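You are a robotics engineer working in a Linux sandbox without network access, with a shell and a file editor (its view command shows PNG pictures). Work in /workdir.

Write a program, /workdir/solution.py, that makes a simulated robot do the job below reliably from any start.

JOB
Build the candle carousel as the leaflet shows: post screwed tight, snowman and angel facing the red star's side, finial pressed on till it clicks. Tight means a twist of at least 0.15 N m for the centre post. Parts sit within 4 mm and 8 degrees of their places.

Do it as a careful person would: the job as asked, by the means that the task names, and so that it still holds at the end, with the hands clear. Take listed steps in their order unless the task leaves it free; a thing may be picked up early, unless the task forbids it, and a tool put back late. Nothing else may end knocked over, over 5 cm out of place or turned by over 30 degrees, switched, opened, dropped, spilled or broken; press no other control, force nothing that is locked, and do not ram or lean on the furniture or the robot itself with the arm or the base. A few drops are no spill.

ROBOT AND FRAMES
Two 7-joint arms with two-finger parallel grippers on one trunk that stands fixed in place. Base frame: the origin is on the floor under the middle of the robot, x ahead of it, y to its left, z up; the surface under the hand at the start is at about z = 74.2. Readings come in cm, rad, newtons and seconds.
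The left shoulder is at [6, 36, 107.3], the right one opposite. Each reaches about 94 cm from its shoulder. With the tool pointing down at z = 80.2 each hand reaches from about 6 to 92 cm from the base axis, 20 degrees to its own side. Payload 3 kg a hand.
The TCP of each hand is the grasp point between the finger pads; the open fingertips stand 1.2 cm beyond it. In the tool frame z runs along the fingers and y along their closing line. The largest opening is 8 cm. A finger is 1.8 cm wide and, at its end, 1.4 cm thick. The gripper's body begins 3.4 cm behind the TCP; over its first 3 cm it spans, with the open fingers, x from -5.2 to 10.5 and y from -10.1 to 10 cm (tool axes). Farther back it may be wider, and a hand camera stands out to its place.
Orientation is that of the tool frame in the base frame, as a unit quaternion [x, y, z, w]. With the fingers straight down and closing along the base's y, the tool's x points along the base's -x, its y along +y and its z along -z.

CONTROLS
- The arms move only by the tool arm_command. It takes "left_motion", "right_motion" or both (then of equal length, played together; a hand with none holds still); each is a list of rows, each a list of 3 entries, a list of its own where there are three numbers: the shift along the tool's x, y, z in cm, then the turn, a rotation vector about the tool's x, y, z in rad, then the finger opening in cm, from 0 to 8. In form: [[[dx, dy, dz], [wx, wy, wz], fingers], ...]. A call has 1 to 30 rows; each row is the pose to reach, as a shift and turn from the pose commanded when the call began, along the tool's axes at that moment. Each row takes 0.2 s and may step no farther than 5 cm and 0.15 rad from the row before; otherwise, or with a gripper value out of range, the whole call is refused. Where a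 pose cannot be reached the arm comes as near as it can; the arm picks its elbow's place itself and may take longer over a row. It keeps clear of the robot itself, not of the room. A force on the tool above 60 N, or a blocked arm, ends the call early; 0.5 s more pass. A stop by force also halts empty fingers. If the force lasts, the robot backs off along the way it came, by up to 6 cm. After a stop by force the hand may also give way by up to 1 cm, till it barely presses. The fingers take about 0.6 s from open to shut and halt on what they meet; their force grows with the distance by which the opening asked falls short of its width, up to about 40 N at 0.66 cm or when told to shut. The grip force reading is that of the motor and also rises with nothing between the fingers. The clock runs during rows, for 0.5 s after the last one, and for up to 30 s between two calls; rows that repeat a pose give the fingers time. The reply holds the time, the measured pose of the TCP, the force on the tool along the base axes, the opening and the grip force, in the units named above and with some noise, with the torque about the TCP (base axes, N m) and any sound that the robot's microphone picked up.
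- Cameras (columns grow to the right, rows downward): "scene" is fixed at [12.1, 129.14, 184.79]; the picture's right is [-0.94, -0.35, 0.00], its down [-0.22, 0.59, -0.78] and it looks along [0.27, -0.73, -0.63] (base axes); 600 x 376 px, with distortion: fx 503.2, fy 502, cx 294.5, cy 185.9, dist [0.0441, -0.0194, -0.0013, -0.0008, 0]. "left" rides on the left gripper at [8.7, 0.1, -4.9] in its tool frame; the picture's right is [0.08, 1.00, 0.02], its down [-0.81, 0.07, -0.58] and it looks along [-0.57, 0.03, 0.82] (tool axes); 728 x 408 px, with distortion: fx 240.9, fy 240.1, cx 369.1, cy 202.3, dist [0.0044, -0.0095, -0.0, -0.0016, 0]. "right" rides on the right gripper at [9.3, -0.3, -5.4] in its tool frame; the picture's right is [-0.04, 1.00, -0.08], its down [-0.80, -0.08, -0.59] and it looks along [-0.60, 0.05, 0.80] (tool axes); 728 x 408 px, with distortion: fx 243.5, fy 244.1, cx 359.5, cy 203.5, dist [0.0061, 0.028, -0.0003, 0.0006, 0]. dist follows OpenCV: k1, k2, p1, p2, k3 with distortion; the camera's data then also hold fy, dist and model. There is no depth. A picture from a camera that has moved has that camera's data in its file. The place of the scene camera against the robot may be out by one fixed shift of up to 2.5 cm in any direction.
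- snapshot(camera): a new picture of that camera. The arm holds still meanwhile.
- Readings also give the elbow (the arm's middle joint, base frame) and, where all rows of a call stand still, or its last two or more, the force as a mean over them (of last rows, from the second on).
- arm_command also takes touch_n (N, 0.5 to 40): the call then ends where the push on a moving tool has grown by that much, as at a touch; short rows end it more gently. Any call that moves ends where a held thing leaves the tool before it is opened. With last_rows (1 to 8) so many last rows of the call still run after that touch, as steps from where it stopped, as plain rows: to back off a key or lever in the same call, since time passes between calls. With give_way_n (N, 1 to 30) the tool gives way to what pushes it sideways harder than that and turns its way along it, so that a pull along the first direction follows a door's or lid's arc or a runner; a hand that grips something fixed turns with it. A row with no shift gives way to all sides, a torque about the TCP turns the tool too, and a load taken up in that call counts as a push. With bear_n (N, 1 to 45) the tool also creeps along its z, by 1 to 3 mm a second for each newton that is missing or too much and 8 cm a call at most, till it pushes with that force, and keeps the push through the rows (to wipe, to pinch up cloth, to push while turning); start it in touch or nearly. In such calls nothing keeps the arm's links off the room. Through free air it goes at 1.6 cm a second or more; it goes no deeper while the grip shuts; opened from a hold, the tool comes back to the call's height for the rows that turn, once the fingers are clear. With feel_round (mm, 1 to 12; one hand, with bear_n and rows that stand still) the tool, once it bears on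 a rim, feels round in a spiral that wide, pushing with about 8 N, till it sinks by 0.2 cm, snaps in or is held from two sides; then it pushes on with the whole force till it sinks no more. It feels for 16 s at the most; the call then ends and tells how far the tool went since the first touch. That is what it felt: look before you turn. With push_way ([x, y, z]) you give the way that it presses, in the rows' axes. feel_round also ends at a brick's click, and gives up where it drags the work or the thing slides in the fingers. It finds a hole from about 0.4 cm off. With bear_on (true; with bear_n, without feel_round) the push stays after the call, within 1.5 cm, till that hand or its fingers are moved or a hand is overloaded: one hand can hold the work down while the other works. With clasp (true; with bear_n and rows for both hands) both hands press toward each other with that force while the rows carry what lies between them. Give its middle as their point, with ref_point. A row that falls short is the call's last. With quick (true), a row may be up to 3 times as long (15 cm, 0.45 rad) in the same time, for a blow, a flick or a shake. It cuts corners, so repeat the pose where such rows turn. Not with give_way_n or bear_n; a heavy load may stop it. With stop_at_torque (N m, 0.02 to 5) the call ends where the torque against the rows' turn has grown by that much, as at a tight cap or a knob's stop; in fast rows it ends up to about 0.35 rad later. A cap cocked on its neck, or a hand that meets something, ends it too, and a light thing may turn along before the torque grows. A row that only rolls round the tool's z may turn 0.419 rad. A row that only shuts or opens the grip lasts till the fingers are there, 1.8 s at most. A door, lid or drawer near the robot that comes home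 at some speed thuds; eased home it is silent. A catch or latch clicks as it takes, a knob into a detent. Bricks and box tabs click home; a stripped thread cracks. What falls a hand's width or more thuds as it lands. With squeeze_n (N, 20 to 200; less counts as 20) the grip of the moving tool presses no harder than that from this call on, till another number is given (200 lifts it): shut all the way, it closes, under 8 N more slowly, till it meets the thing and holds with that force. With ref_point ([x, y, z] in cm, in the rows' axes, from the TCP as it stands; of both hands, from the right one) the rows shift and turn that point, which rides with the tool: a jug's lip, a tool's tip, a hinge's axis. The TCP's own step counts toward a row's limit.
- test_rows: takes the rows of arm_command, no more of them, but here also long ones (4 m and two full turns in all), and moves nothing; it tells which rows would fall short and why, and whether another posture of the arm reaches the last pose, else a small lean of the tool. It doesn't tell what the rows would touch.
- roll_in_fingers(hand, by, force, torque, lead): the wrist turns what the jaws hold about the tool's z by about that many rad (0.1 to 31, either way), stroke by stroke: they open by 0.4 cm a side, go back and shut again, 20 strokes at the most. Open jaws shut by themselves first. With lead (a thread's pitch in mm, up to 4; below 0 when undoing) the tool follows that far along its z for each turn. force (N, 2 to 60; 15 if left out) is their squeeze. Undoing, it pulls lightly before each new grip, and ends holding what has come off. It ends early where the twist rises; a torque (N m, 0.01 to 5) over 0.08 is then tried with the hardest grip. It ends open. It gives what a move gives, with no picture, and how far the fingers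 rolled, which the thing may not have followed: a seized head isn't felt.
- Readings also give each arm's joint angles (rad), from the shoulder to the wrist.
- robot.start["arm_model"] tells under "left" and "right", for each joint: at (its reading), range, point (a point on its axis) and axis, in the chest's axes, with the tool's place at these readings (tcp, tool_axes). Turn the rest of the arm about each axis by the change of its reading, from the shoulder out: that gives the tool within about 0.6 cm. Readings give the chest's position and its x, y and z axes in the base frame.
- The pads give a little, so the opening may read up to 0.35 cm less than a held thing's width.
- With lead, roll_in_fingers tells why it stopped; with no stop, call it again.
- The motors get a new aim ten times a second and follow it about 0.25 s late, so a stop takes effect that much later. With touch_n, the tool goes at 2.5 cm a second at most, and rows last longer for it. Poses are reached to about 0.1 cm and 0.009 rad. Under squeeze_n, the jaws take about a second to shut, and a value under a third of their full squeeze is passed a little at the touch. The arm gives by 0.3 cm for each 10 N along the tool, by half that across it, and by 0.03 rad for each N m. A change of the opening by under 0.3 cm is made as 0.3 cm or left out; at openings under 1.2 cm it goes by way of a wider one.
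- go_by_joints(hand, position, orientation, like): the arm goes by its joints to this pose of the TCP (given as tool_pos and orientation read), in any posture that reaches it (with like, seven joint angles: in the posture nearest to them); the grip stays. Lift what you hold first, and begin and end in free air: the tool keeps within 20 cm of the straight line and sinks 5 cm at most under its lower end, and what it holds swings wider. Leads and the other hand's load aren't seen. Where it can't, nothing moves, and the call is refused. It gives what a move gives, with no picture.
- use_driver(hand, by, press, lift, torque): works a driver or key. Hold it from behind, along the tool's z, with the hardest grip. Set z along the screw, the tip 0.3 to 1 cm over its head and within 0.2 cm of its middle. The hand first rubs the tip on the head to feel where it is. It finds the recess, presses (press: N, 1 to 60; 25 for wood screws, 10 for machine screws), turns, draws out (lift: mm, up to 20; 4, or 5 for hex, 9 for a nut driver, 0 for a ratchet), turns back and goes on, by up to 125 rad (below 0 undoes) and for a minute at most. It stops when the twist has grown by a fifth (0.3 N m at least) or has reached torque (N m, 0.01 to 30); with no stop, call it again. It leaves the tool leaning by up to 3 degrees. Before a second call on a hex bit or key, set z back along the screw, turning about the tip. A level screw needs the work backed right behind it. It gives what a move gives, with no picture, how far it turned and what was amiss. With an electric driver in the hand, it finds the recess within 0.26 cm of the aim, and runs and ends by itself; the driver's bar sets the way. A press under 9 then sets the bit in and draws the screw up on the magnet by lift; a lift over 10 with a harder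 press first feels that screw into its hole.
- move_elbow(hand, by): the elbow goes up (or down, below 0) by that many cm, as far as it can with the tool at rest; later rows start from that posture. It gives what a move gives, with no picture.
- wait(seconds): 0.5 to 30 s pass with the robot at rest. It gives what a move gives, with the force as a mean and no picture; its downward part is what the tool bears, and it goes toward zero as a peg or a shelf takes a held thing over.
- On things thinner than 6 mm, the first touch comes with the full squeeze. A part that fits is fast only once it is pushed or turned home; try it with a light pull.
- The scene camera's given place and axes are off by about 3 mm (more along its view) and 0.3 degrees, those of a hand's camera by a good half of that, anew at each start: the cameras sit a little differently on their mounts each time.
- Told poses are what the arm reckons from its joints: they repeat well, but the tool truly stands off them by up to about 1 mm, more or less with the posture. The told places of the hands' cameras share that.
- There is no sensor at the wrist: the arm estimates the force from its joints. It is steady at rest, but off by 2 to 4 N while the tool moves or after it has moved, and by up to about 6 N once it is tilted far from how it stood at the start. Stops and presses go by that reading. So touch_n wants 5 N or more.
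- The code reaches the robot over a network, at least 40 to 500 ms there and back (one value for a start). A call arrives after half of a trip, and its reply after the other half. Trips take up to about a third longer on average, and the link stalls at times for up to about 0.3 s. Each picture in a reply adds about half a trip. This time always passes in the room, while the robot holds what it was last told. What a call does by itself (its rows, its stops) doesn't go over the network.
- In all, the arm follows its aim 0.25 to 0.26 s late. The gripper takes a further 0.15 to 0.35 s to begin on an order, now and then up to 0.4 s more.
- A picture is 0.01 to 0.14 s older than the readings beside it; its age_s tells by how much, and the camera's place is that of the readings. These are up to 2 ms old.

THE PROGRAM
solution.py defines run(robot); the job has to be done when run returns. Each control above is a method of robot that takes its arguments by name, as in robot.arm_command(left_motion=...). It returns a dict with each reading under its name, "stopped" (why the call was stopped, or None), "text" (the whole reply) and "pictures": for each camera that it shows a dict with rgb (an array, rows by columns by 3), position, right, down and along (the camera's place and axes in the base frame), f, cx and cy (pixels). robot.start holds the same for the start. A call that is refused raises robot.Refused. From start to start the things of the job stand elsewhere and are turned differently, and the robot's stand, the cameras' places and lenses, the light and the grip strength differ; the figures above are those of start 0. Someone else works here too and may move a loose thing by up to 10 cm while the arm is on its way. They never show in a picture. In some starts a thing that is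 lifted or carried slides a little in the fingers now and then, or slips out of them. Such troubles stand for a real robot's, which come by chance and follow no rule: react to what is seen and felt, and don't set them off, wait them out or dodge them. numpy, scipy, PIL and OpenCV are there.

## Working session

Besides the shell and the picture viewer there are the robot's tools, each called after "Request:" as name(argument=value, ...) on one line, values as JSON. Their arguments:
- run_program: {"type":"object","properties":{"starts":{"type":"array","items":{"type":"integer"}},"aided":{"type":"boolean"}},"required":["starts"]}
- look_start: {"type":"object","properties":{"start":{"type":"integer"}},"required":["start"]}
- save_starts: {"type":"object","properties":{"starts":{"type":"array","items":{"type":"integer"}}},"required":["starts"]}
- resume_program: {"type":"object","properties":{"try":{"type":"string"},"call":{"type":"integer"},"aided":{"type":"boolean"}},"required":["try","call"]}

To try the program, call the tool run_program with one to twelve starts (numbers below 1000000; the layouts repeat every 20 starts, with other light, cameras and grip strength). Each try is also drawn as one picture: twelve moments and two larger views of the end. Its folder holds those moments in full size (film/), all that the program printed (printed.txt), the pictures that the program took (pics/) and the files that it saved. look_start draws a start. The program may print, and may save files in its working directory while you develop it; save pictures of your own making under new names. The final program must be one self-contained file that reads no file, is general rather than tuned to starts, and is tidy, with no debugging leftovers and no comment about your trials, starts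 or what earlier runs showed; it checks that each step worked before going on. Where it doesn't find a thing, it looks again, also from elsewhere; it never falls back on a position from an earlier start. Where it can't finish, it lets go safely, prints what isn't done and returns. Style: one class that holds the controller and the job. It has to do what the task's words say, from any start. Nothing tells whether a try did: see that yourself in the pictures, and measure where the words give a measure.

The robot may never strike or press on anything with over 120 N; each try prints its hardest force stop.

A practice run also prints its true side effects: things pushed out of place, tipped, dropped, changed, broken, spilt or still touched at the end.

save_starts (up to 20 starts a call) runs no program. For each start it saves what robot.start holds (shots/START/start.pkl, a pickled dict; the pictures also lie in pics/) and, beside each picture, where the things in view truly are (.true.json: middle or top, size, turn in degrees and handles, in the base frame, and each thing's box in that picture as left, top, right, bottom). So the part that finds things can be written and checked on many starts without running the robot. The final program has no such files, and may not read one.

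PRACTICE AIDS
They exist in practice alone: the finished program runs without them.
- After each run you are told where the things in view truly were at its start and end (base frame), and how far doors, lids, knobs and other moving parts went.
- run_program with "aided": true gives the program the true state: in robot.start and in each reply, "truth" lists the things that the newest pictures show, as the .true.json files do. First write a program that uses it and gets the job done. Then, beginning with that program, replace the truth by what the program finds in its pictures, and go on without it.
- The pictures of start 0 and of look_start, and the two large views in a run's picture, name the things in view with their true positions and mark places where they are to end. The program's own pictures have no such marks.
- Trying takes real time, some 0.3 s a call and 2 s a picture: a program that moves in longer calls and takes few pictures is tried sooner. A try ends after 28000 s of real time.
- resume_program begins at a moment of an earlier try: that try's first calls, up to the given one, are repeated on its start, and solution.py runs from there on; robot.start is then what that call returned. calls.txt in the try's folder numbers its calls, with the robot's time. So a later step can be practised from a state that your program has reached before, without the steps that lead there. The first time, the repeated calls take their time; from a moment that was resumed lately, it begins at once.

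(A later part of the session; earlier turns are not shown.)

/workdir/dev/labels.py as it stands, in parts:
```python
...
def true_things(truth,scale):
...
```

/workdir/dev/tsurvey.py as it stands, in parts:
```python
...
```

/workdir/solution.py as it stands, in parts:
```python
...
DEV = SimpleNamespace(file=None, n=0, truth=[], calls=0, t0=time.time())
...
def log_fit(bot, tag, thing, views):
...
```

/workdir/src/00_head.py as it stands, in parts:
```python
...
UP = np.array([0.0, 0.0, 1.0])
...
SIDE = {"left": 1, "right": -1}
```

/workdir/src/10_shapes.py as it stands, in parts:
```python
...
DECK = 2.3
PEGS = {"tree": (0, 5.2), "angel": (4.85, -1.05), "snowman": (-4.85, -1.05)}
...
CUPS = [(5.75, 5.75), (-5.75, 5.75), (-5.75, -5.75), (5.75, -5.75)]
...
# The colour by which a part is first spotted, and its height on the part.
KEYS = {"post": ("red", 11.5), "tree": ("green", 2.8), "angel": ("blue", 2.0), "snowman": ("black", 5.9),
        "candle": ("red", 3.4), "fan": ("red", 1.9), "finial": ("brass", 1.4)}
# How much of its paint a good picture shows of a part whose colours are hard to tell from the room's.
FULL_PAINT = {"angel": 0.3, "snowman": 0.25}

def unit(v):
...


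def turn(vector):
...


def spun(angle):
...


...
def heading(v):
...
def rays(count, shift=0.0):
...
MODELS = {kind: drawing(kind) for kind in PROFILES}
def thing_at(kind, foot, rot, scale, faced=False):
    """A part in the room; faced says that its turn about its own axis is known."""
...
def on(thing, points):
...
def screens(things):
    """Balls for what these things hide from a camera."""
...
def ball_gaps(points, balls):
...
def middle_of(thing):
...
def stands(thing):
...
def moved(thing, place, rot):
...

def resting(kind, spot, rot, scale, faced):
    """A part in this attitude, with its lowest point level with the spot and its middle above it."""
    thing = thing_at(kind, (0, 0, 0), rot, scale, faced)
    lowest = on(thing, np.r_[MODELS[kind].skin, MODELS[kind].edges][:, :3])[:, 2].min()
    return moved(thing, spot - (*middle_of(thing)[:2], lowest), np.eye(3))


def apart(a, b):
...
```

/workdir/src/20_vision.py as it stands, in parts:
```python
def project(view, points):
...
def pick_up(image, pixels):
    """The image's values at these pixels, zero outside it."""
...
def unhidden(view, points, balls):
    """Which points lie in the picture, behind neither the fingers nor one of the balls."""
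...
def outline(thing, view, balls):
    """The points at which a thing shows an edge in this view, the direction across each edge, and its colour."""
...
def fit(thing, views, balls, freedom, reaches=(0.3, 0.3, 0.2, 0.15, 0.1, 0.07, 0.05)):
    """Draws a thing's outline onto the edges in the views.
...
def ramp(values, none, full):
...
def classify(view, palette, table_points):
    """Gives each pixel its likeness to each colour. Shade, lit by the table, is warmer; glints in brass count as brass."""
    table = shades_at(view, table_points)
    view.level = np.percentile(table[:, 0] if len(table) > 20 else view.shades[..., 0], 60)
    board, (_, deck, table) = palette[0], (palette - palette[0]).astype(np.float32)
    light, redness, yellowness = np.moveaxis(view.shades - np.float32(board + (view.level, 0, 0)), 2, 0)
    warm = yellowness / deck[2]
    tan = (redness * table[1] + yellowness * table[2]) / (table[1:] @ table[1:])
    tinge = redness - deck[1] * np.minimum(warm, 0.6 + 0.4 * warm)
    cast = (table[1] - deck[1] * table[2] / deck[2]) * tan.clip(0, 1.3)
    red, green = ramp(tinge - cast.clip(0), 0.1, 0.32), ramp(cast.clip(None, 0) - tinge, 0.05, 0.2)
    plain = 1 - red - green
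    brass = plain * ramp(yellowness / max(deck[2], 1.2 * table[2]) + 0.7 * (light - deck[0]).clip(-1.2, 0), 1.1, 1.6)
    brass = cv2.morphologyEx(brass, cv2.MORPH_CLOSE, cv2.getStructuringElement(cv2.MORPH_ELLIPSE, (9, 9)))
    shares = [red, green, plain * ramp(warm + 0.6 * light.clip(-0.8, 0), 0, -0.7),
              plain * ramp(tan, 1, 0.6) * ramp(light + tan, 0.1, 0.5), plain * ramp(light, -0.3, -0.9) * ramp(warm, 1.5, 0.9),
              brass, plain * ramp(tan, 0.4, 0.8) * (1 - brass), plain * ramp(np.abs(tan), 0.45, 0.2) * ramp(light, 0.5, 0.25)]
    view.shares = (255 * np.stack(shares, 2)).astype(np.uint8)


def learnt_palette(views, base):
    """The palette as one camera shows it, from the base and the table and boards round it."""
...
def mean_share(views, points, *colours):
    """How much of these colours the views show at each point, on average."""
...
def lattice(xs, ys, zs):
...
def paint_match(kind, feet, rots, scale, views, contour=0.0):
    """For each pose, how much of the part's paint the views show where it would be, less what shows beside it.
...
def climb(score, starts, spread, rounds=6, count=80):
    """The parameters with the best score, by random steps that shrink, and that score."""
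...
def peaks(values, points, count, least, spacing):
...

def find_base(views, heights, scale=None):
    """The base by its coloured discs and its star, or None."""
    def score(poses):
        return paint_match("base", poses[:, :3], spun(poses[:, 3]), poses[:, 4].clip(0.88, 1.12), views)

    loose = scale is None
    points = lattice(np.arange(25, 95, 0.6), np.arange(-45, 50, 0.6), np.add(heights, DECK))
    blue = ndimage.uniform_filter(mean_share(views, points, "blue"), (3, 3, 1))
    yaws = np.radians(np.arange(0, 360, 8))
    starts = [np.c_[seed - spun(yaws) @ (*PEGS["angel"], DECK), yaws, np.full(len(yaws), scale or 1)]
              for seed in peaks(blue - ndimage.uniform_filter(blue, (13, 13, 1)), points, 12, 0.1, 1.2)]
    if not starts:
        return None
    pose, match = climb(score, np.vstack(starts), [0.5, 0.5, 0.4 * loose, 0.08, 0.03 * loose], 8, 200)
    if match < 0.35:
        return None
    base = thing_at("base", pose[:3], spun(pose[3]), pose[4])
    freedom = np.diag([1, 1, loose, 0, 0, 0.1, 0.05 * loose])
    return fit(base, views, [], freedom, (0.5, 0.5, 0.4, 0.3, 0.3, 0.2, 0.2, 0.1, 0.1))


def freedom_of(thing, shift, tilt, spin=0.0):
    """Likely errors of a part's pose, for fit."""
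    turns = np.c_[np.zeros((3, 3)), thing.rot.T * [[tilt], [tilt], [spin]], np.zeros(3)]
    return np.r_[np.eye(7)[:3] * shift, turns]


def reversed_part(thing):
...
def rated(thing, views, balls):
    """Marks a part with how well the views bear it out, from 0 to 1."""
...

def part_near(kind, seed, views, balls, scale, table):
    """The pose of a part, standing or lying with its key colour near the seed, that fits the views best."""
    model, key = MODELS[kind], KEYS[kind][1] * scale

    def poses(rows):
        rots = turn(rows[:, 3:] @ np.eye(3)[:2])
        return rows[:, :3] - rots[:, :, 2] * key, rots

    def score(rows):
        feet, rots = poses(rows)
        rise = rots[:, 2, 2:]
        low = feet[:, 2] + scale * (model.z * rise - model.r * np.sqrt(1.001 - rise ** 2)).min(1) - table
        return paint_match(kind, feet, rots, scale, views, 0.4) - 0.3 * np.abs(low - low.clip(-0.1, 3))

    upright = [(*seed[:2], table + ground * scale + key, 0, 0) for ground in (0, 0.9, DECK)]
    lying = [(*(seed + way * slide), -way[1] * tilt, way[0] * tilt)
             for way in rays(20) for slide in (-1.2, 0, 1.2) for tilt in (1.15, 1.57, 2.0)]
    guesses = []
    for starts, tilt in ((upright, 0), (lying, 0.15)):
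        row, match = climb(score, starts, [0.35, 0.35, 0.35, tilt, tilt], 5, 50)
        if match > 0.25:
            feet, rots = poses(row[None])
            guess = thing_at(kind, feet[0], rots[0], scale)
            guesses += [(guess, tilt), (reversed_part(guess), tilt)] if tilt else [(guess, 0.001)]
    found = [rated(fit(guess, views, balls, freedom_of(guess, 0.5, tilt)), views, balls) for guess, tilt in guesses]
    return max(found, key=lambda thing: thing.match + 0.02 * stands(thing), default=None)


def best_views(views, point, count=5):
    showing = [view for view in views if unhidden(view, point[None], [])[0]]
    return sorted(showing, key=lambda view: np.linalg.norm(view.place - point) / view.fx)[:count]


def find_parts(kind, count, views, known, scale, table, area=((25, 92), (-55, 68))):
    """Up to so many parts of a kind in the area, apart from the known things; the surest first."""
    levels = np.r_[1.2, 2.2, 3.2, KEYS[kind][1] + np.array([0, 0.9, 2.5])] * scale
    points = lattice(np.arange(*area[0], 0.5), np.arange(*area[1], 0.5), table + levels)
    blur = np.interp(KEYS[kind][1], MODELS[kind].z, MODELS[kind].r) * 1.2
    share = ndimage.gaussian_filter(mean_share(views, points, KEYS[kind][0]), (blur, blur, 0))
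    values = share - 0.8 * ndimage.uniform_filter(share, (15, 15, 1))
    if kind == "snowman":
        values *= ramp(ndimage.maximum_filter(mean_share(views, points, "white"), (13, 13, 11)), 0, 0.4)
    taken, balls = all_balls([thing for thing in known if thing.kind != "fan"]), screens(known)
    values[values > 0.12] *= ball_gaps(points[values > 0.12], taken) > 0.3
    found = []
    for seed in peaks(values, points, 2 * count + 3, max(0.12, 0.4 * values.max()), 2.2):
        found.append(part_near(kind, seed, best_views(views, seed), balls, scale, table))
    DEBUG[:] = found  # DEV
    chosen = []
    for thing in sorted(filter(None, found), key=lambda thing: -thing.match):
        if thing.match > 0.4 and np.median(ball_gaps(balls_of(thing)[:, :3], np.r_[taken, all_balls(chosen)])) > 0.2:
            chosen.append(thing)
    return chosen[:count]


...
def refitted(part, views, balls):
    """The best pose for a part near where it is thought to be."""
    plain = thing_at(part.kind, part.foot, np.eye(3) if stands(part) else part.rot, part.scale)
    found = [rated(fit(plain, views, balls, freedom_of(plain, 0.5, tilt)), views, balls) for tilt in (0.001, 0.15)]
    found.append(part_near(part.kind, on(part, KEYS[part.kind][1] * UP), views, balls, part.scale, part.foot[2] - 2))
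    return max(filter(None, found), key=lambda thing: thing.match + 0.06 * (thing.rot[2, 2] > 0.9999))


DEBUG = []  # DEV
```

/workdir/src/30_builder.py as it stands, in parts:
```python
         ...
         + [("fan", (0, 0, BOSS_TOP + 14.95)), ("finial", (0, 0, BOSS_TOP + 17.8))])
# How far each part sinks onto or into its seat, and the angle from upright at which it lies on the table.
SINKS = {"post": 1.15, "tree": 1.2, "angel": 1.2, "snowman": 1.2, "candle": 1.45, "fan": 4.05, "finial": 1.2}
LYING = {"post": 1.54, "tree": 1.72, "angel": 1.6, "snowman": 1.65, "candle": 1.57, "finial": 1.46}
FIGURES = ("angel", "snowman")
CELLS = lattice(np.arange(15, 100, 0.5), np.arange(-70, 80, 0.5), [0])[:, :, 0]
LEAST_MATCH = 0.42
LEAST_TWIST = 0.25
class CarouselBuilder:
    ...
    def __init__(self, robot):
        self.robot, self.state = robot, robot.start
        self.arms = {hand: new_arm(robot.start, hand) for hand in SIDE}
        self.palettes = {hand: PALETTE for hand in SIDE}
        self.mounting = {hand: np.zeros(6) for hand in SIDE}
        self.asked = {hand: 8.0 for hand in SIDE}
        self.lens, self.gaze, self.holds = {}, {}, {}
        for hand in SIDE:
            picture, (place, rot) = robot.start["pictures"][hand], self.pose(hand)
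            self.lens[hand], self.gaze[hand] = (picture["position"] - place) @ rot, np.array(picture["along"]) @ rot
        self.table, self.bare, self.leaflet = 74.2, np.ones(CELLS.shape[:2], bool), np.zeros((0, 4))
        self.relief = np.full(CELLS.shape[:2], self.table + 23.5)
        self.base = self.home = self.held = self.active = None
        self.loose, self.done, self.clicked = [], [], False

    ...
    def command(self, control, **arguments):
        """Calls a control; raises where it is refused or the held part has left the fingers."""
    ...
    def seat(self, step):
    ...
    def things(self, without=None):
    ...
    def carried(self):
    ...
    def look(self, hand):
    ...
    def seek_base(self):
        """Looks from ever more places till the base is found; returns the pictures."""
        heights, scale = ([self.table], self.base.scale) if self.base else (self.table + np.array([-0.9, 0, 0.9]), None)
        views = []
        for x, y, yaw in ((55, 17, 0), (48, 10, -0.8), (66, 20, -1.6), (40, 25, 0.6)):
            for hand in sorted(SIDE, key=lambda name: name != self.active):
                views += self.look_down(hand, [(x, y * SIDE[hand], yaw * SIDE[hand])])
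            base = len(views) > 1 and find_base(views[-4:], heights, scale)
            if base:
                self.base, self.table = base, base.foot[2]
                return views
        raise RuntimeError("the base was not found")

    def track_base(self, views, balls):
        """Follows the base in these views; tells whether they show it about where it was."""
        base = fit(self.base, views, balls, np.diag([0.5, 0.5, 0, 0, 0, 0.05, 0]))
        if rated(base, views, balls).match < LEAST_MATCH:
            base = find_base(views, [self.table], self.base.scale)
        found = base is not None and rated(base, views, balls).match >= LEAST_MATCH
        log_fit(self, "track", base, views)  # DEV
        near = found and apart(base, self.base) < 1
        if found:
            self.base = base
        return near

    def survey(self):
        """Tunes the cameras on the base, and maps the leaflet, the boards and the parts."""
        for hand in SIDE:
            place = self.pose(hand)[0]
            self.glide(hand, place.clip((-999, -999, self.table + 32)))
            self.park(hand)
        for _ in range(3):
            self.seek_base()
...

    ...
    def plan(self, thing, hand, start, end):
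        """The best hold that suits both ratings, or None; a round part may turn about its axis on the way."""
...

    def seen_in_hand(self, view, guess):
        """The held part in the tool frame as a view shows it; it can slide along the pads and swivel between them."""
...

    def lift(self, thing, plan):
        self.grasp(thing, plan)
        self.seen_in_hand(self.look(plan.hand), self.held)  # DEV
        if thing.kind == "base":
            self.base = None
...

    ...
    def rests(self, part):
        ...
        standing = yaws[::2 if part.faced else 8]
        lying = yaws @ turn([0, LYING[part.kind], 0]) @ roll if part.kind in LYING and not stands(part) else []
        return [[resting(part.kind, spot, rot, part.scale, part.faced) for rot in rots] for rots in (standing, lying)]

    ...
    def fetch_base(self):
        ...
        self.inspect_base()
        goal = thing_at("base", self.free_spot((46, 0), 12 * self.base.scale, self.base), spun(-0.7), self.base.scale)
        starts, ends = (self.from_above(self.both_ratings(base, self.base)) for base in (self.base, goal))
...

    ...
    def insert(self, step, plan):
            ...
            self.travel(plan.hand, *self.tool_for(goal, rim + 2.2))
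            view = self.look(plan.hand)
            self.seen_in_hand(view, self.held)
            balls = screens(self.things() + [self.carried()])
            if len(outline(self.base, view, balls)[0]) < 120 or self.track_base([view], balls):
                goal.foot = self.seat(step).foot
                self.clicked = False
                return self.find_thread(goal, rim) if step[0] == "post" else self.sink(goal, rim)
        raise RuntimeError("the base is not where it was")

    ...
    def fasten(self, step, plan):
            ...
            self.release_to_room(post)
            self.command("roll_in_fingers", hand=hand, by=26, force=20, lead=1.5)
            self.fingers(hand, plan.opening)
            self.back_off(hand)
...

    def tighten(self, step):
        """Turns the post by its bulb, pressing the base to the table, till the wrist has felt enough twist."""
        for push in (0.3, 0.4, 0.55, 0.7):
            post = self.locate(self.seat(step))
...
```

View /tmp/a.png

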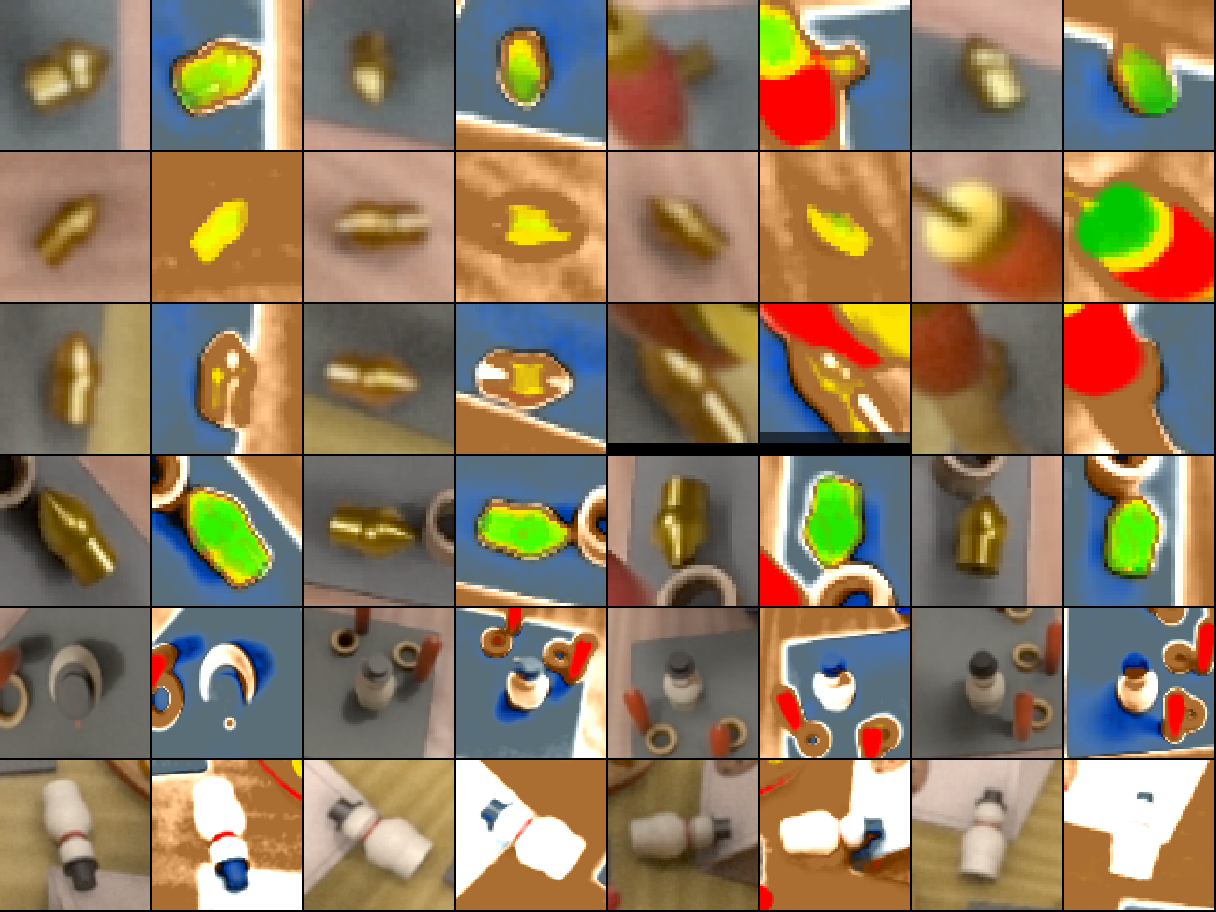

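```bash
cd /workdir && cat > /tmp/a.py <<'E'
exec(open('/workdir/dev/labels.py').read().split("if __name")[0])
np.set_printoptions(precision=2)
for st in (20,22,25,28,33,37):
    V,b,T=survey(f'011_start{st}',False); TT=true_things(T.values(),b.scale)
    pal={h:learnt_palette([v for v in V if v.hand==h],b) for h in SIDE}
    print(st,'deck',pal['left'][1]-pal['left'][0],'table',pal['left'][2]-pal['left'][0], 'board',pal['left'][0])
    def stat(name,P,balls):
        S=np.vstack([pick_up(v.shades,project(v,P[unhidden(v,P,balls)]))-pal[v.hand][0]-(v.level,0,0) for v in best_views(V,P.mean(0))])
        print('    ',name,*[np.percentile(S[:,k],[15,50,85]) for k in range(3)])
    R=np.random.normal(size=(60,3))*.25
    stat('finial',T['finial',0]['centre']+R,screens(TT)+[0,0,0,.5])
    stat('tree  ',T['tree',0]['centre']+R,screens([t for t in TT if t.kind!='tree'])+[0,0,0,.5])
    f=[t for t in TT if t.kind=='fan'][0]; stat('fan   ',on(f,rays(40)*1.4+.9*UP),screens([t for t in TT if t.kind!='fan']))
    stat('cups  ',on(b,np.vstack([rays(10)*1.05+(*c,3.6) for c in CUPS])),screens(TT))
E
python /tmp/a.py
```

```text
20 deck [0.54 0.28 0.44] table [0.55 0.37 0.34] board [-0.49 -0.07 -0.03]
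     finial [-0.42  0.05  0.4 ] [0.2  0.26 0.34] [0.66 0.84 1.12]
     tree   [-1.04 -0.7  -0.42] [-0.5  -0.41 -0.25] [0.12 0.26 0.32]
     fan    [-0.33 -0.14  0.1 ] [0.3  0.37 0.99] [0.39 0.44 0.5 ]
     cups   [-0.59 -0.23  0.23] [0.28 0.35 0.44] [0.49 0.65 0.91]
22 deck [0.36 0.26 0.58] table [0.46 0.26 0.26] board [-0.41  0.06  0.11]
     finial [-0.54 -0.02  0.39] [0.2  0.27 0.39] [0.68 0.97 1.48]
     tree   [-0.96 -0.62 -0.47] [-0.65 -0.53 -0.44] [0.1  0.21 0.29]
     fan    [-0.4   0.01  0.15] [0.29 0.36 0.83] [0.53 0.62 0.87]
     cups   [-0.78 -0.32  0.14] [0.26 0.36 0.45] [0.78 1.   1.48]
25 deck [0.48 0.25 0.57] table [0.35 0.15 0.63] board [-0.34  0.03  0.1 ]
     finial [-0.83 -0.08  0.44] [0.19 0.29 0.45] [0.73 1.   1.56]
     tree   [-0.82 -0.7  -0.45] [-0.44 -0.38 -0.34] [0.27 0.3  0.35]
     fan    [-0.42 -0.06  0.15] [0.3  0.37 1.03] [0.37 0.42 0.47]
     cups   [-0.74 -0.34  0.16] [0.29 0.36 0.47] [0.86 1.13 1.67]
28 deck [0.47 0.26 0.51] table [0.46 0.28 0.39] board [-0.4  -0.05  0.02]
     finial [-0.76 -0.14  0.39] [0.18 0.26 0.38] [0.67 1.02 1.5 ]
     tree   [-0.96 -0.54 -0.38] [-0.56 -0.46 -0.34] [0.18 0.23 0.41]
     fan    [-0.42 -0.05  0.14] [0.21 0.26 0.9 ] [0.58 0.68 1.19]
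     cups   [-0.53 -0.12  0.45] [0.23 0.35 0.49] [0.66 0.93 1.39]
33 deck [0.39 0.22 0.4 ] table [0.42 0.31 0.38] board [-0.38  0.03  0.03]
     finial [-1.07 -0.49  0.13] [0.19 0.28 0.37] [1.01 1.54 1.98]
     tree   [-0.75 -0.58 -0.26] [-0.46 -0.36 -0.31] [0.12 0.16 0.21]
     fan    [-0.22  0.02  0.21] [0.26 0.3  0.86] [0.4  0.48 0.63]
     cups   [-0.79 -0.38  0.43] [0.15 0.32 0.4 ] [0.47 0.85 1.17]
37 deck [0.32 0.22 0.48] table [0.46 0.27 0.31] board [-0.37  0.05  0.11]
     finial [-0.94 -0.66 -0.34] [0.3  0.4  0.45] [1.04 1.41 1.61]
     tree   [-0.53 -0.41 -0.29] [-0.51 -0.48 -0.42] [0.14 0.16 0.19]
     fan    [-0.43 -0.03  0.09] [0.33 0.39 1.06] [0.27 0.41 0.47]
     cups   [-0.81 -0.21  0.3 ] [0.17 0.26 0.37] [0.59 0.89 1.31]
```

```bash
cd /workdir && python - <<'E'
import re
p='src/20_vision.py'; s=open(p).read()
old=s[s.index("    red, green = ramp(tinge"):s.index("    brass = cv2.morphologyEx(brass, cv2.MORPH_CLOSE")]
new='''    red, green = ramp(tinge - cast.clip(0), 0.1, 0.32), ramp(cast.clip(None, 0) - tinge, 0.05, 0.2) * ramp(redness, 0.16, 0.04)
    plain, yellow = 1 - red - green, yellowness + 0.25 * (light - deck[0]).clip(-1.2, 0)
    around = cv2.morphologyEx(cv2.blur(yellow, (9, 9)), cv2.MORPH_OPEN, np.ones((45, 45)))
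    brass = plain * ramp(yellow - around.clip(0.9 * deck[2]), 0.08, 0.3)
'''
s=s.replace(old,new)
s=s.replace('''values *= ramp(ndimage.maximum_filter(mean_share(views, points, "white"), (13, 13, 11)), 0, 0.4)''',
'''values *= ramp(ndimage.maximum_filter(mean_share(views, points, "black", "board"), (15, 15, 11)), 0, 0.6)''')
s=s.replace("peaks(values, points, 2 * count + 3, max(0.12, 0.4 * values.max()), 2.2)","peaks(values, points, count + 7, max(0.12, 0.4 * values.max()), 2.2)")
s=s.replace("if thing.match > 0.4 and np.median","if thing.match > 0.33 and np.median")
s=s.replace("ball_gaps(points[values > 0.12], taken) > 0.3","ball_gaps(points[values > 0.12], taken) > 0.6")
open(p,'w').write(s)
p='src/10_shapes.py'; s=open(p).read()
s=s.replace('"snowman": ("black", 5.9)','"snowman": ("white", 2.2)')
open(p,'w').write(s)
E
time python dev/tsurvey.py
```

```text
20 base m0.52 p0.80 post [e0.13 t0/0 m0.65 p0.68] x0.11 tree [e0.08 t0/0 m0.59 p0.73] x0.30 angel [e1.00 t111/93 m0.44 p0.38] x0.25
    snowman [e0.13 t0/0 m0.53 p0.27] x0.19 candle [e0.13 t0/0 m0.71 p0.56] [e0.07 t0/0 m0.66 p0.57] [e0.02 t0/0 m0.66 p0.57] [e0.09 t0/0 m0.64 p0.60] x0.25
    fan [e0.14 t0/0 m0.49 p0.58] x0.24 finial [e0.22 t72/85 m0.43 p0.38] x0.53
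22 base m0.57 p0.79 post [e0.08 t0/0 m0.64 p0.56] x0.14 tree [e0.08 t0/0 m0.55 p0.71] x0.28 angel [e0.14 t69/68 m0.67 p0.54] x0.31
    snowman [e0.06 t0/0 m0.57 p0.26] x0.14 candle [e0.15 t0/0 m0.69 p0.58] [e0.09 t0/0 m0.65 p0.49] [e0.14 t0/0 m0.64 p0.51] [e0.24 t0/0 m0.64 p0.51] x0.27
    fan [e0.14 t0/0 m0.49 p0.62] x0.16 finial [e0.05 t78/85 m0.42 p0.42] x0.59
25 base m0.59 p0.85 post [e0.10 t0/0 m0.66 p0.70] x0.12 tree [e0.08 t0/0 m0.59 p0.71] x0.31 angel [e0.18 t0/0 m0.67 p0.37] x0.26
    snowman [e0.18 t67/67 m0.64 p0.33] x0.20 candle [e0.07 t0/0 m0.74 p0.71] [e0.09 t0/0 m0.73 p0.76] [e0.10 t0/0 m0.68 p0.78] [e0.60 t0/0 m0.66 p0.72] x0.23
    fan [e1.07 t40/0 m0.42 p0.67] x0.33 finial [e1.03 t134/85 m0.41 p0.52] x0.51
28 base m0.58 p0.84 post [e0.23 t0/0 m0.63 p0.66] x0.21 tree [e0.08 t0/0 m0.59 p0.71] x0.24 angel [e0.11 t0/0 m0.61 p0.30] x0.20
    snowman [e0.13 t0/0 m0.59 p0.32] x0.18 candle [e0.02 t0/0 m0.76 p0.76] [e0.08 t0/0 m0.73 p0.71] [e1.05 t0/0 m0.69 p0.75] [e0.16 t0/0 m0.66 p0.70] x0.40
    fan [e1.34 t0/0 m0.41 p0.72] x0.36 finial [e0.09 t78/85 m0.59 p0.61] x0.51
33 base m0.57 p0.86 post [e0.03 t0/0 m0.71 p0.65] x0.16 tree [e0.16 t0/0 m0.55 p0.64] x0.23 angel [e0.24 t0/0 m0.67 p0.48] x0.19
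    snowman [e0.25 t0/0 m0.56 p0.25] x0.24 candle [e0.20 t0/0 m0.74 p0.75] [e0.27 t0/0 m0.73 p0.75] [e0.27 t0/0 m0.73 p0.79] [e0.28 t0/0 m0.72 p0.72] x0.21
    fan [e0.14 t0/0 m0.54 p0.73] x0.25 finial [e0.10 t84/85 m0.61 p0.84] x0.54
37 base m0.56 p0.81 post [e0.20 t0/0 m0.63 p0.54] x0.17 tree [e0.13 t97/99 m0.59 p0.72] x0.19 angel [e0.12 t0/0 m0.67 p0.40] x0.25
    snowman [e0.06 t0/0 m0.56 p0.35] x0.25 candle [e0.12 t0/0 m0.74 p0.62] [e0.14 t0/0 m0.74 p0.61] [e0.10 t0/0 m0.72 p0.60] [e0.14 t0/0 m0.66 p0.59] x0.24
    fan [e0.44 t0/0 m0.45 p0.88] x0.10 finial [e0.21 t119/125 m0.59 p0.72] x0.50
real	1m8.876s
user	1m7.667s
sys	0m0.439s
```

```bash
cd /workdir && grep -n -i "roll" -A3 runs/017_start15/log.txt | cut -c1-330 | head -20; grep -h -i "rolled" runs/0*/printed.txt | cut -c1-400 | head; sed -n '/roll_in/,/STAGE/p' runs/017_start15/log.txt | grep -v " \. " | cut -c1-170 | head -60
```

```text
40:  84   220    . roll_in_fingers fingers rolled: 18.85 strokes: 7
41-  91   232    track base [46.79  9.94 75.98] t0 y-44.1 m0.54 p0.72 | err [ 0.19 -0.06  0.18] t0 dy-0.1
42-  91   232    inspect2 post [46.72  9.99 86.75] t0 m0.72 p0.83 | err [ 0.12 -0.01  0.15] t0
43-  93   237    track base [46.73  9.92 75.98] t0 y-44.3 m0.54 p0.75 | err [ 0.13 -0.08  0.18] t0 dy-0.3
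--
97: 197   528    . roll_in_fingers fingers rolled: 18.675 strokes: 7
98- 204   540    track base [46.76  9.48 75.98] t0 y-73.1 m0.58 p0.88 | err [ 0.16 -0.02  0.18] t0 dy-0.1
99- 204   540    inspect2 post [46.69  9.54 86.66] t0 m0.69 p0.79 | err [0.09 0.04 0.16] t0
100- 206   545    track base [46.7   9.45 75.98] t0 y-72.9 m0.57 p0.86 | err [ 0.1  -0.05  0.18] t0 dy0.1
roll 67.6 [45.99, 8.12, 94.16] [2.1, -0.6, 0.2] [-0.1, -0.03, -0.23] 1.21 0.1 ['fingers rolled: 6.301', 'strokes: 3'] ['fingers rolled', 'strokes']
roll 95.0 [45.92, 8.42, 94.04] [2.7, 0.6, -1.1] [-0.34, 0.07, -0.21] 1.21 0.1 ['fingers rolled: 6.301', 'strokes: 3'] ['fingers rolled', 'strokes']
roll 122.4 [45.89, 8.48, 93.9] [1.5, 0.8, 0.0] [-0.17, -0.08, -0.03] 1.21 0.0 ['fingers rolled: 6.301', 'strokes: 3'] ['fingers rolled', 'strokes']
roll 150.3 [46.15, 8.41, 93.78] [2.3, 0.8, -0.3] [-0.28, 0.17, 0.05] 1.21 0.2 ['fingers rolled: 6.301', 'strokes: 3'] ['fingers rolled', 'strokes']
roll 178.3 [46.45, 8.57, 93.8] [1.5, 0.5, 0.3] [-0.19, 0.05, -0.03] 1.21 0.1 ['fingers rolled: 6.301', 'strokes: 3'] ['fingers rolled', 'strokes']
  91   232    track base [46.79  9.94 75.98] t0 y-44.1 m0.54 p0.72 | err [ 0.19 -0.06  0.18] t0 dy-0.1
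  91   232    inspect2 post [46.72  9.99 86.75] t0 m0.72 p0.83 | err [ 0.12 -0.01  0.15] t0
  93   237    track base [46.73  9.92 75.98] t0 y-44.3 m0.54 p0.75 | err [ 0.13 -0.08  0.18] t0 dy-0.3
  93   237    inspect3 post [46.75  9.96 86.73] t0 m0.72 p0.81 | err [ 0.15 -0.04  0.13] t0
  93   237 grasp post left way 6 lean -50 score 3.84
  97   247    pregrasp d0.10 post [46.65  9.97 86.73] t0 m0.43 p0.41 | err [ 0.05 -0.03  0.13] t0
 100   254 width 2.64 2.68 off [ 0.01  0.05 -0.03]
 102   257 turned [1.2, 1.9, 5.7] [-0.49, 0.02, -0.27] [-83.0, -44.0]
 103   260 turned [1.6, 2.1, 5.4] [-0.44, 0.1, -0.32] [-92.0, -44.0]
 104   262 turned [2.6, 1.8, 5.9] [-0.42, 0.29, -0.19] [-102.0, -44.0]
 105   264 twist 0.0 [3.2, 1.6, 0.4] [-0.46, 0.23, -0.19]
 112   279    track base [46.66  9.89 75.98] t0 y-44.4 m0.58 p0.77 | err [ 0.06 -0.01  0.18] t0 dy-0.4
 112   279    inspect2 post [46.7   9.92 86.72] t0 m0.64 p0.70 | err [0.1  0.02 0.12] t0
 114   282    track base [46.68  9.86 75.98] t0 y-44.4 m0.61 p0.83 | err [ 0.08 -0.04  0.18] t0 dy-0.4
 114   282    inspect3 post [46.75  9.94 86.72] t0 m0.65 p0.72 | err [0.15 0.04 0.12] t0
 114   282 grasp post left way 6 lean -50 score 3.84
 119   296    pregrasp d0.06 post [46.69  9.95 86.72] t0 m0.41 p0.41 | err [0.09 0.05 0.12] t0
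 122   302 width 2.64 2.68 off [ 0.03 -0.02  0.03]
 124   305 turned [3.9, 4.6, 11.3] [-0.54, 0.31, 0.0] [-111.0, -44.0]
 125   308 turned [1.8, 2.8, 10.8] [-0.28, 0.1, -0.19] [-120.0, -44.0]
 126   310 turned [2.5, 4.3, 10.7] [-0.28, 0.24, -0.09] [-129.0, -44.0]
 127   312 twist -0.03 [3.7, 1.5, 0.1] [-0.42, 0.3, -0.06]
 134   328    track base [46.74  9.81 75.98] t0 y-44.4 m0.58 p0.78 | err [ 0.04 -0.09  0.18] t0 dy-0.4
 134   328    inspect2 post [46.77  9.85 86.72] t0 m0.62 p0.69 | err [ 0.07 -0.05  0.12] t0
 136   331    track base [46.76  9.78 75.98] t0 y-44.4 m0.61 p0.82 | err [ 0.06 -0.12  0.18] t0 dy-0.4
 136   331    inspect3 post [46.81  9.87 86.68] t0 m0.63 p0.68 | err [ 0.11 -0.03  0.08] t0
 136   331 grasp post left way 6 lean -50 score 3.84
 141   345    pregrasp d0.07 post [46.74  9.89 86.68] t0 m0.48 p0.50 | err [ 0.04 -0.01  0.08] t0
 144   351 width 2.64 2.68 off [-0.03  0.01 -0.02]
 146   355 turned [2.0, 3.2, 14.5] [-0.26, 0.34, 0.05] [-138.0, -44.0]
 147   357 turned [0.8, 4.4, 15.3] [-0.59, 0.49, -0.28] [-147.0, -44.0]
 148   360 turned [1.7, 3.7, 14.9] [-0.15, 0.42, -0.16] [-156.0, -44.0]
 149   361 twist -0.010000000000000009 [3.7, 1.5, 1.3] [-0.42, 0.43, -0.15]
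 156   378    track base [46.75  9.8  75.98] t0 y-44.3 m0.58 p0.76 | err [ 0.05 -0.1   0.18] t0 dy-0.3
 156   378    inspect2 post [46.78  9.84 86.7 ] t0 m0.63 p0.70 | err [ 0.08 -0.06  0.1 ] t0
 158   381    track base [46.77  9.77 75.98] t0 y-44.3 m0.60 p0.82 | err [ 0.07 -0.13  0.18] t0 dy-0.3
 158   381    inspect3 post [46.83  9.85 86.67] t0 m0.62 p0.69 | err [ 0.13 -0.05  0.07] t0
 158   381 grasp post left way 6 lean -50 score 3.84
 163   395    pregrasp d0.11 post [46.72  9.88 86.67] t0 m0.42 p0.39 | err [ 0.02 -0.02  0.07] t0
 166   401 width 2.64 2.68 off [ 0.01 -0.04  0.02]
 168   405 turned [1.4, 4.1, 20.1] [-0.31, 0.31, -0.17] [-165.0, -44.0]
 169   408 turned [2.0, 4.8, 21.2] [-0.33, 0.29, -0.2] [-174.0, -44.0]
 170   410 turned [2.8, 5.6, 19.4] [-0.15, 0.41, -0.3] [177.0, -44.0]
 171   412 twist -0.04999999999999999 [4.3, 2.3, 0.1] [-0.41, 0.39, -0.25]
 172   415 TROUBLE the post is not tight
 181   436    track base [46.77  9.78 75.98] t0 y-43.9 m0.52 p0.87 | err [ 0.07 -0.02  0.18] t0 dy0.1
 185   443    track base [46.79  9.75 75.98] t0 y-44.1 m0.57 p0.90 | err [ 0.09 -0.05  0.18] t0 dy-0.1
 185   443    inspect2 post [46.75  9.76 86.68] t0 m0.67 p0.78 | err [ 0.05 -0.04  0.18] t0
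 187   447    track base [46.79  9.72 75.98] t0 y-44.1 m0.59 p0.91 | err [ 0.09 -0.08  0.18] t0 dy-0.1
 187   447    inspect3 post [46.8   9.76 86.68] t0 m0.65 p0.76 | err [ 0.1  -0.04  0.18] t0
 187   447 mount post [0.01 0.05 0.1 ] True 0.0
 187   447 grasp post left way 0 lean 0 score 4.4
 190   457    pregrasp d0.01 post [46.8   9.78 86.68] t0 y-44.1 m0.66 p0.75 | err [ 0.1  -0.02  0.18] t0 dy138.9
 193   463 width 0.5 0.51 off [-0.02 -0.04 -0.01]
 196   467 lowered [ 0.11 -0.02  0.11] [1.1, 2.1, -0.6] True
 196   467    touch post [46.8   9.65 86.69] t0 y-44.2 | err [ 0.1  -0.05  0.19] t0 dy138.8
 204   540    track base [46.76  9.48 75.98] t0 y-73.1 m0.58 p0.88 | err [ 0.16 -0.02  0.18] t0 dy-0.1
 204   540    inspect2 post [46.69  9.54 86.66] t0 m0.69 p0.79 | err [0.09 0.04 0.16] t0
 206   545    track base [46.7   9.45 75.98] t0 y-72.9 m0.57 p0.86 | err [ 0.1  -0.05  0.18] t0 dy0.1
 206   545    inspect3 post [46.74  9.48 86.65] t0 m0.69 p0.80 | err [ 0.14 -0.02  0.15] t0
```

```bash
cd /workdir && tail -1 runs/011_start20/calls.txt | cut -c1-200; ls -l --time-style=full-iso runs/010_start15/film.png runs/011_*/film.png runs/011_start20/solution.py | cut -c30-; python - <<'E'
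p='src/10_shapes.py'; s=open(p).read()
s=s.replace('FULL_PAINT = {"angel": 0.3, "snowman": 0.25}','''FULL_PAINT = {"base": 0.35, "angel": 0.3, "snowman": 0.25, "finial": 0.4}
# The angles from upright at which each part can lie on a flat top.
LYING = {"post": [1.54], "tree": [1.72], "angel": [1.6], "snowman": [1.65], "candle": [1.57], "fan": [], "finial": [1.47, 2.18]}''')
s=s.replace('''def resting(kind''','''def inclined(thing, tilt):
    """A round part turned about its middle till its axis is at this angle from upright."""
    rot = spun(heading(thing.rot[:, 2])) @ turn([0, tilt, 0])
    return thing_at(thing.kind, middle_of(thing) - rot[:, 2] * MODELS[thing.kind].height * thing.scale / 2, rot, thing.scale)


def resting(kind''')
open(p,'w').write(s)

p='src/20_vision.py'; s=open(p).read()
old=s[s.index("def find_base("):s.index("def freedom_of(")]
new='''def find_base(views, heights, last=None):
    """The base by its coloured discs and its star, or None; last is where it was seen before."""
    def score(poses):
        return paint_match("base", poses[:, :3], spun(poses[:, 3]), poses[:, 4].clip(0.88, 1.12), views)

    loose, scale = last is None, last.scale if last else 1
    points = lattice(np.arange(25, 95, 0.6), np.arange(-45, 50, 0.6), np.add(heights, DECK))
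    blue = ndimage.uniform_filter(mean_share(views, points, "blue"), (3, 3, 1))
    yaws = np.radians(np.arange(0, 360, 8))
    feet = [seed - spun(yaws) @ (*PEGS["angel"], DECK)
            for seed in peaks(blue - ndimage.uniform_filter(blue, (13, 13, 1)), points, 12, 0.1, 1.2)]
    feet += [np.tile(last.foot, (len(yaws), 1))] if last else []
    if not feet:
        return None
    starts = np.vstack([np.c_[rows, yaws, np.full(len(yaws), scale)] for rows in feet])
    pose, match = climb(score, starts, [0.5, 0.5, 0.4 * loose, 0.08, 0.03 * loose], 8, 200)
    if match < 0.3:
        return None
    base = thing_at("base", pose[:3], spun(pose[3]), pose[4])
    freedom = np.diag([1, 1, loose, 0, 0, 0.1, 0.05 * loose])
    return fit(base, views, [], freedom, (0.5, 0.5, 0.4, 0.3, 0.3, 0.2, 0.2, 0.1, 0.1))


'''
s=s.replace(old,new)
s=s.replace('''def part_near(kind''','''def best_fit(guesses, views, balls):
    """The best pose near one of the guesses, or None. Poses in which a part rests on a flat top are preferred."""
    found = []
    for guess in guesses:
        free = fit(guess, views, balls, freedom_of(guess, 0.5, 0.15))
        found.append((rated(free, views, balls).match - 0.06, free))
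        for tilt in [0] + LYING[guess.kind]:
            if min(abs(np.arccos(pose.rot[2, 2].clip(-1, 1)) - tilt) for pose in (guess, free)) < 0.45:
                flat = fit(inclined(free if tilt else guess, tilt), views, balls, np.diag([0.5, 0.5, 0.5, 0, 0, 0.1 * tilt, 0]))
                found.append((rated(flat, views, balls).match, flat))
    return max(found, key=lambda pair: pair[0], default=(0, None))[1]


def part_near(kind''')
old=s[s.index("    guesses = []\n    for starts, tilt"):s.index("def best_views(")]
new='''    guesses = []
    for starts, tilt in ((upright, 0), (lying, 0.15))[:1 + len(LYING[kind])]:
        row, match = climb(score, starts, [0.35, 0.35, 0.35, tilt, tilt], 5, 50)
        if match > 0.25:
            feet, rots = poses(row[None])
            guess = thing_at(kind, feet[0], rots[0], scale)
            guesses += [guess, reversed_part(guess)] if tilt else [guess]
    return best_fit(guesses, views, balls)


'''
s=s.replace(old,new)
old=s[s.index("    plain = thing_at(part.kind, part.foot, np.eye(3) if"):s.index("\n\nDEBUG = []")]
new='''    plain = thing_at(part.kind, part.foot, part.rot, part.scale)
    fresh = part_near(part.kind, on(part, KEYS[part.kind][1] * UP), views, balls, part.scale, part.foot[2] - 2)
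    guesses = [moved(plain, slide * part.rot[:, 2], np.eye(3)) for slide in (0, -0.8, 0.8)]
    return best_fit(guesses + [fresh] * bool(fresh), views, balls)
'''
s=s.replace(old,new)
s=s.replace("\n\nDEBUG = []",'''

def slid(part, view, tool_place, tool_rot):
    """Where a view shows a held part, which can slide between the pads and swivel a little."""
    def settled(guess, play):
        freedom = np.zeros((3, 7))
        freedom[0, :3] = play * unit(UP - tool_rot[:, 1] * tool_rot[2, 1])
        freedom[1, :3] = 0.3 * np.cross(freedom[0, :3], tool_rot[:, 1])
        freedom[2, :6] = 0.03 * play * np.r_[np.cross(tool_rot[:, 1], middle_of(guess) - tool_place), tool_rot[:, 1]]
        return rated(fit(guess, [view], [], freedom, (0.2, 0.15, 0.1, 0.07, 0.05, 0.05)), [view], [])

    here = settled(part, 0.03)
    best = max((settled(moved(part, -drop * UP, np.eye(3)), 0.15) for drop in np.arange(0, 2.2, 0.35)), key=lambda seen: seen.match)
    DEBUG[:] = here, best  # DEV
    return best if best.match > max(here.match + 0.06, 0.3) and apart(best, part) > 0.25 else part


DEBUG = []''')
open(p,'w').write(s)

p='src/30_builder.py'; s=open(p).read()
s=s.replace('''# How far each part sinks onto or into its seat, and the angle from upright at which it lies on the table.''','# How far each part sinks onto or into its seat.')
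s=s.replace('''LYING = {"post": 1.54, "tree": 1.72, "angel": 1.6, "snowman": 1.65, "candle": 1.57, "finial": 1.46}\n''','')
s=s.replace("LEAST_MATCH = 0.42","LEAST_MATCH, LEAST_BASE_MATCH = 0.33, 0.22")
s=s.replace("lying = yaws @ turn([0, LYING[part.kind], 0]) @ roll if part.kind in LYING and not stands(part) else []","lying = yaws @ turn([0, LYING[part.kind][0], 0]) @ roll if LYING[part.kind] and not stands(part) else []")
s=s.replace('''        heights, scale = ([self.table], self.base.scale) if self.base else (self.table + np.array([-0.9, 0, 0.9]), None)
        views = []
''','''        heights, views = self.table + np.array([0] if self.base else [-0.9, 0, 0.9]), []
''').replace("find_base(views[-4:], heights, scale)","find_base(views[-4:], heights, self.base)")
old=s[s.index("    def track_base("):s.index("    def survey(")]
new='''    def track_base(self, views, balls):
        """Follows the base in those views that show it well; tells whether it is about where it was."""
        marks = on(self.base, MODELS["base"].paint[:, :3])
        views = [view for view in views if np.linalg.norm(view.place - self.base.foot) < 55 and unhidden(view, marks, []).mean() > 0.4]
        if not views:
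            return True
        base = fit(self.base, views, balls, np.diag([0.5, 0.5, 0, 0, 0, 0.05, 0]))
        if rated(base, views, balls).match < LEAST_BASE_MATCH + 0.1 or base.paint < 0.45:
            other = find_base(views, [self.table], self.base)
            if other and rated(other, views, balls).match * other.paint > 1.3 * base.match * base.paint:
                base = other
        log_fit(self, "track", base, views)  # DEV
        if base.match < LEAST_BASE_MATCH:
            return False
        near = apart(base, self.base) < 1 and base.rot[:, 0] @ self.base.rot[:, 0] > 0.98
        self.base = base
        return near

'''
s=s.replace(old,new)
old=s[s.index("    def seen_in_hand("):s.index("    def lift(")]
new='''    def check_hold(self):
        """Takes a picture of the held part, and follows it where it has slid; returns the picture."""
        view, (place, rot) = self.look(self.active), self.pose(self.active)
        log_fit(self, "believed", self.carried(), [view])  # DEV
        seen = slid(self.carried(), view, place, rot)
        log_fit(self, "inhand here m%.2f %s" % (DEBUG[0].match, "SLID" if seen is DEBUG[1] else ""), DEBUG[1], [view])  # DEV
        self.held = moved(seen, -place @ rot, rot.T)
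        return view

'''
s=s.replace(old,new).replace("        self.seen_in_hand(self.look(plan.hand), self.held)  # DEV\n","")
s=s.replace('''            view = self.look(plan.hand)
            self.seen_in_hand(view, self.held)
            balls = screens(self.things() + [self.carried()])
            if len(outline(self.base, view, balls)[0]) < 120 or self.track_base([view], balls):
                goal.foot = self.seat(step).foot
''','''            if self.track_base([self.check_hold()], screens(self.things() + [self.carried()])):
                goal.foot, goal.rot = self.seat(step).foot, self.base.rot @ plan.spin if goal.faced else goal.rot
''')
s=s.replace('''            self.command("roll_in_fingers", hand=hand, by=26, force=20, lead=1.5)
''','''            self.run_down(hand)
''')
s=s.replace('''    def tighten(self, step):''','''    def run_down(self, hand):
        """Rolls the post in the fingers till it is down its thread and takes the base along."""
        for by in [16, 5] * (not self.rolled) + [1.6] * 8 + [2.6] * 8:
            self.command("roll_in_fingers", hand=hand, by=by, force=20, lead=1.2)
            self.rolled, before = True, self.base
            self.track_base([self.look(hand)], screens(self.things()))
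            if self.base.rot[:, 0] @ before.rot[:, 0] < 0.98:
                return

    def tighten(self, step):''')
s=s.replace("self.loose, self.done, self.clicked = [], [], False","self.loose, self.done, self.clicked, self.rolled = [], [], False, False")
s=s.replace("                self.clicked = False\n","                self.clicked = self.rolled = False\n")
s=s.replace("for push in (0.3, 0.4, 0.55, 0.7):","for push in (0.35, 0.6):")
s=s.replace("spun(-0.7), self.base.scale","spun(-0.3), self.base.scale")
open(p,'w').write(s)
E
time python dev/tsurvey.py
```

```text
23 38.9 s snapshot
764 1970-01-01 00:00:00.000000000 +0000 runs/010_start15/film.png
649 1970-01-01 00:00:00.000000000 +0000 runs/011_start20/film.png
860 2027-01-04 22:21:23.842155900 +0000 runs/011_start20/solution.py
202 1970-01-01 00:00:00.000000000 +0000 runs/011_start22/film.png
533 1970-01-01 00:00:00.000000000 +0000 runs/011_start25/film.png
657 1970-01-01 00:00:00.000000000 +0000 runs/011_start28/film.png
800 1970-01-01 00:00:00.000000000 +0000 runs/011_start33/film.png
155 1970-01-01 00:00:00.000000000 +0000 runs/011_start37/film.png
20 base m0.52 p0.80 post [e0.13 t0/0 m0.66 p0.68] x0.10 tree [e0.08 t0/0 m0.58 p0.72] x0.30 angel [e0.99 t91/93 m0.46 p0.45] x0.25
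    snowman [e0.13 t0/0 m0.53 p0.27] x0.19 candle [e0.12 t0/0 m0.71 p0.56] [e0.06 t0/0 m0.65 p0.57] [e0.03 t0/0 m0.65 p0.57] [e0.09 t0/0 m0.64 p0.60] x0.24
    fan [e0.13 t0/0 m0.50 p0.58] x0.10 finial [e0.10 t84/85 m0.49 p0.36] x0.50
22 base m0.57 p0.79 post [e0.08 t0/0 m0.64 p0.56] x0.12 tree [e0.07 t0/0 m0.55 p0.71] x0.31 angel [e0.14 t69/68 m0.67 p0.54] x0.31
    snowman [e0.06 t0/0 m0.57 p0.26] x0.13 candle [e0.15 t0/0 m0.69 p0.58] [e0.09 t0/0 m0.65 p0.49] [e0.15 t0/0 m0.63 p0.51] [e0.25 t0/0 m0.63 p0.50] x0.27
    fan [e0.14 t0/0 m0.49 p0.61] x0.11 finial [e0.04 t84/85 m0.50 p0.43] x0.59
25 base m0.59 p0.85 post [e0.09 t0/0 m0.66 p0.70] x0.12 tree [e0.08 t0/0 m0.59 p0.71] x0.31 angel [e0.18 t0/0 m0.67 p0.37] x0.26
    snowman [e0.18 t67/67 m0.64 p0.33] x0.20 candle [e0.07 t0/0 m0.74 p0.71] [e0.09 t0/0 m0.73 p0.76] [e0.10 t0/0 m0.68 p0.78] [e0.62 t0/0 m0.66 p0.72] x0.23
    fan [e1.30 t0/0 m0.41 p0.71] x0.34 finial [e0.36 t84/85 m0.47 p0.37] x0.51
28 base m0.58 p0.84 post [e0.23 t0/0 m0.63 p0.66] x0.21 tree [e0.08 t0/0 m0.59 p0.71] x0.24 angel [e0.11 t0/0 m0.61 p0.30] x0.21
    snowman [e0.13 t0/0 m0.59 p0.31] x0.13 candle [e0.02 t0/0 m0.76 p0.76] [e0.09 t0/0 m0.74 p0.71] [e1.05 t0/0 m0.69 p0.75] [e0.15 t0/0 m0.65 p0.70] x0.37
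    fan [e1.34 t0/0 m0.41 p0.73] x0.23 finial [e0.07 t84/85 m0.58 p0.59] x0.52
33 base m0.57 p0.86 post [e0.02 t0/0 m0.71 p0.65] x0.11 tree [e0.17 t0/0 m0.55 p0.64] x0.20 angel [e0.24 t0/0 m0.67 p0.49] x0.19
    snowman [e0.25 t0/0 m0.56 p0.25] x0.24 candle [e0.17 t0/0 m0.75 p0.78] [e0.27 t0/0 m0.73 p0.79] [e0.28 t0/0 m0.73 p0.75] [e0.28 t0/0 m0.72 p0.73] x0.19
    fan [e0.14 t0/0 m0.54 p0.73] x0.19 finial [e0.10 t84/85 m0.61 p0.82] x0.57
37 base m0.56 p0.81 post [e0.21 t0/0 m0.62 p0.54] x0.17 tree [e0.12 t98/99 m0.59 p0.71] x0.16 angel [e0.12 t0/0 m0.67 p0.39] x0.25
    snowman [e0.06 t0/0 m0.56 p0.34] x0.25 candle [e0.13 t0/0 m0.75 p0.62] [e0.14 t0/0 m0.74 p0.61] [e0.10 t0/0 m0.72 p0.60] [e0.13 t0/0 m0.66 p0.59] x0.20
    fan [e0.44 t0/0 m0.45 p0.88] x0.10 finial [e0.16 t124/125 m0.57 p0.69] x0.51
real	1m13.291s
user	1m13.177s
sys	0m0.256s
```

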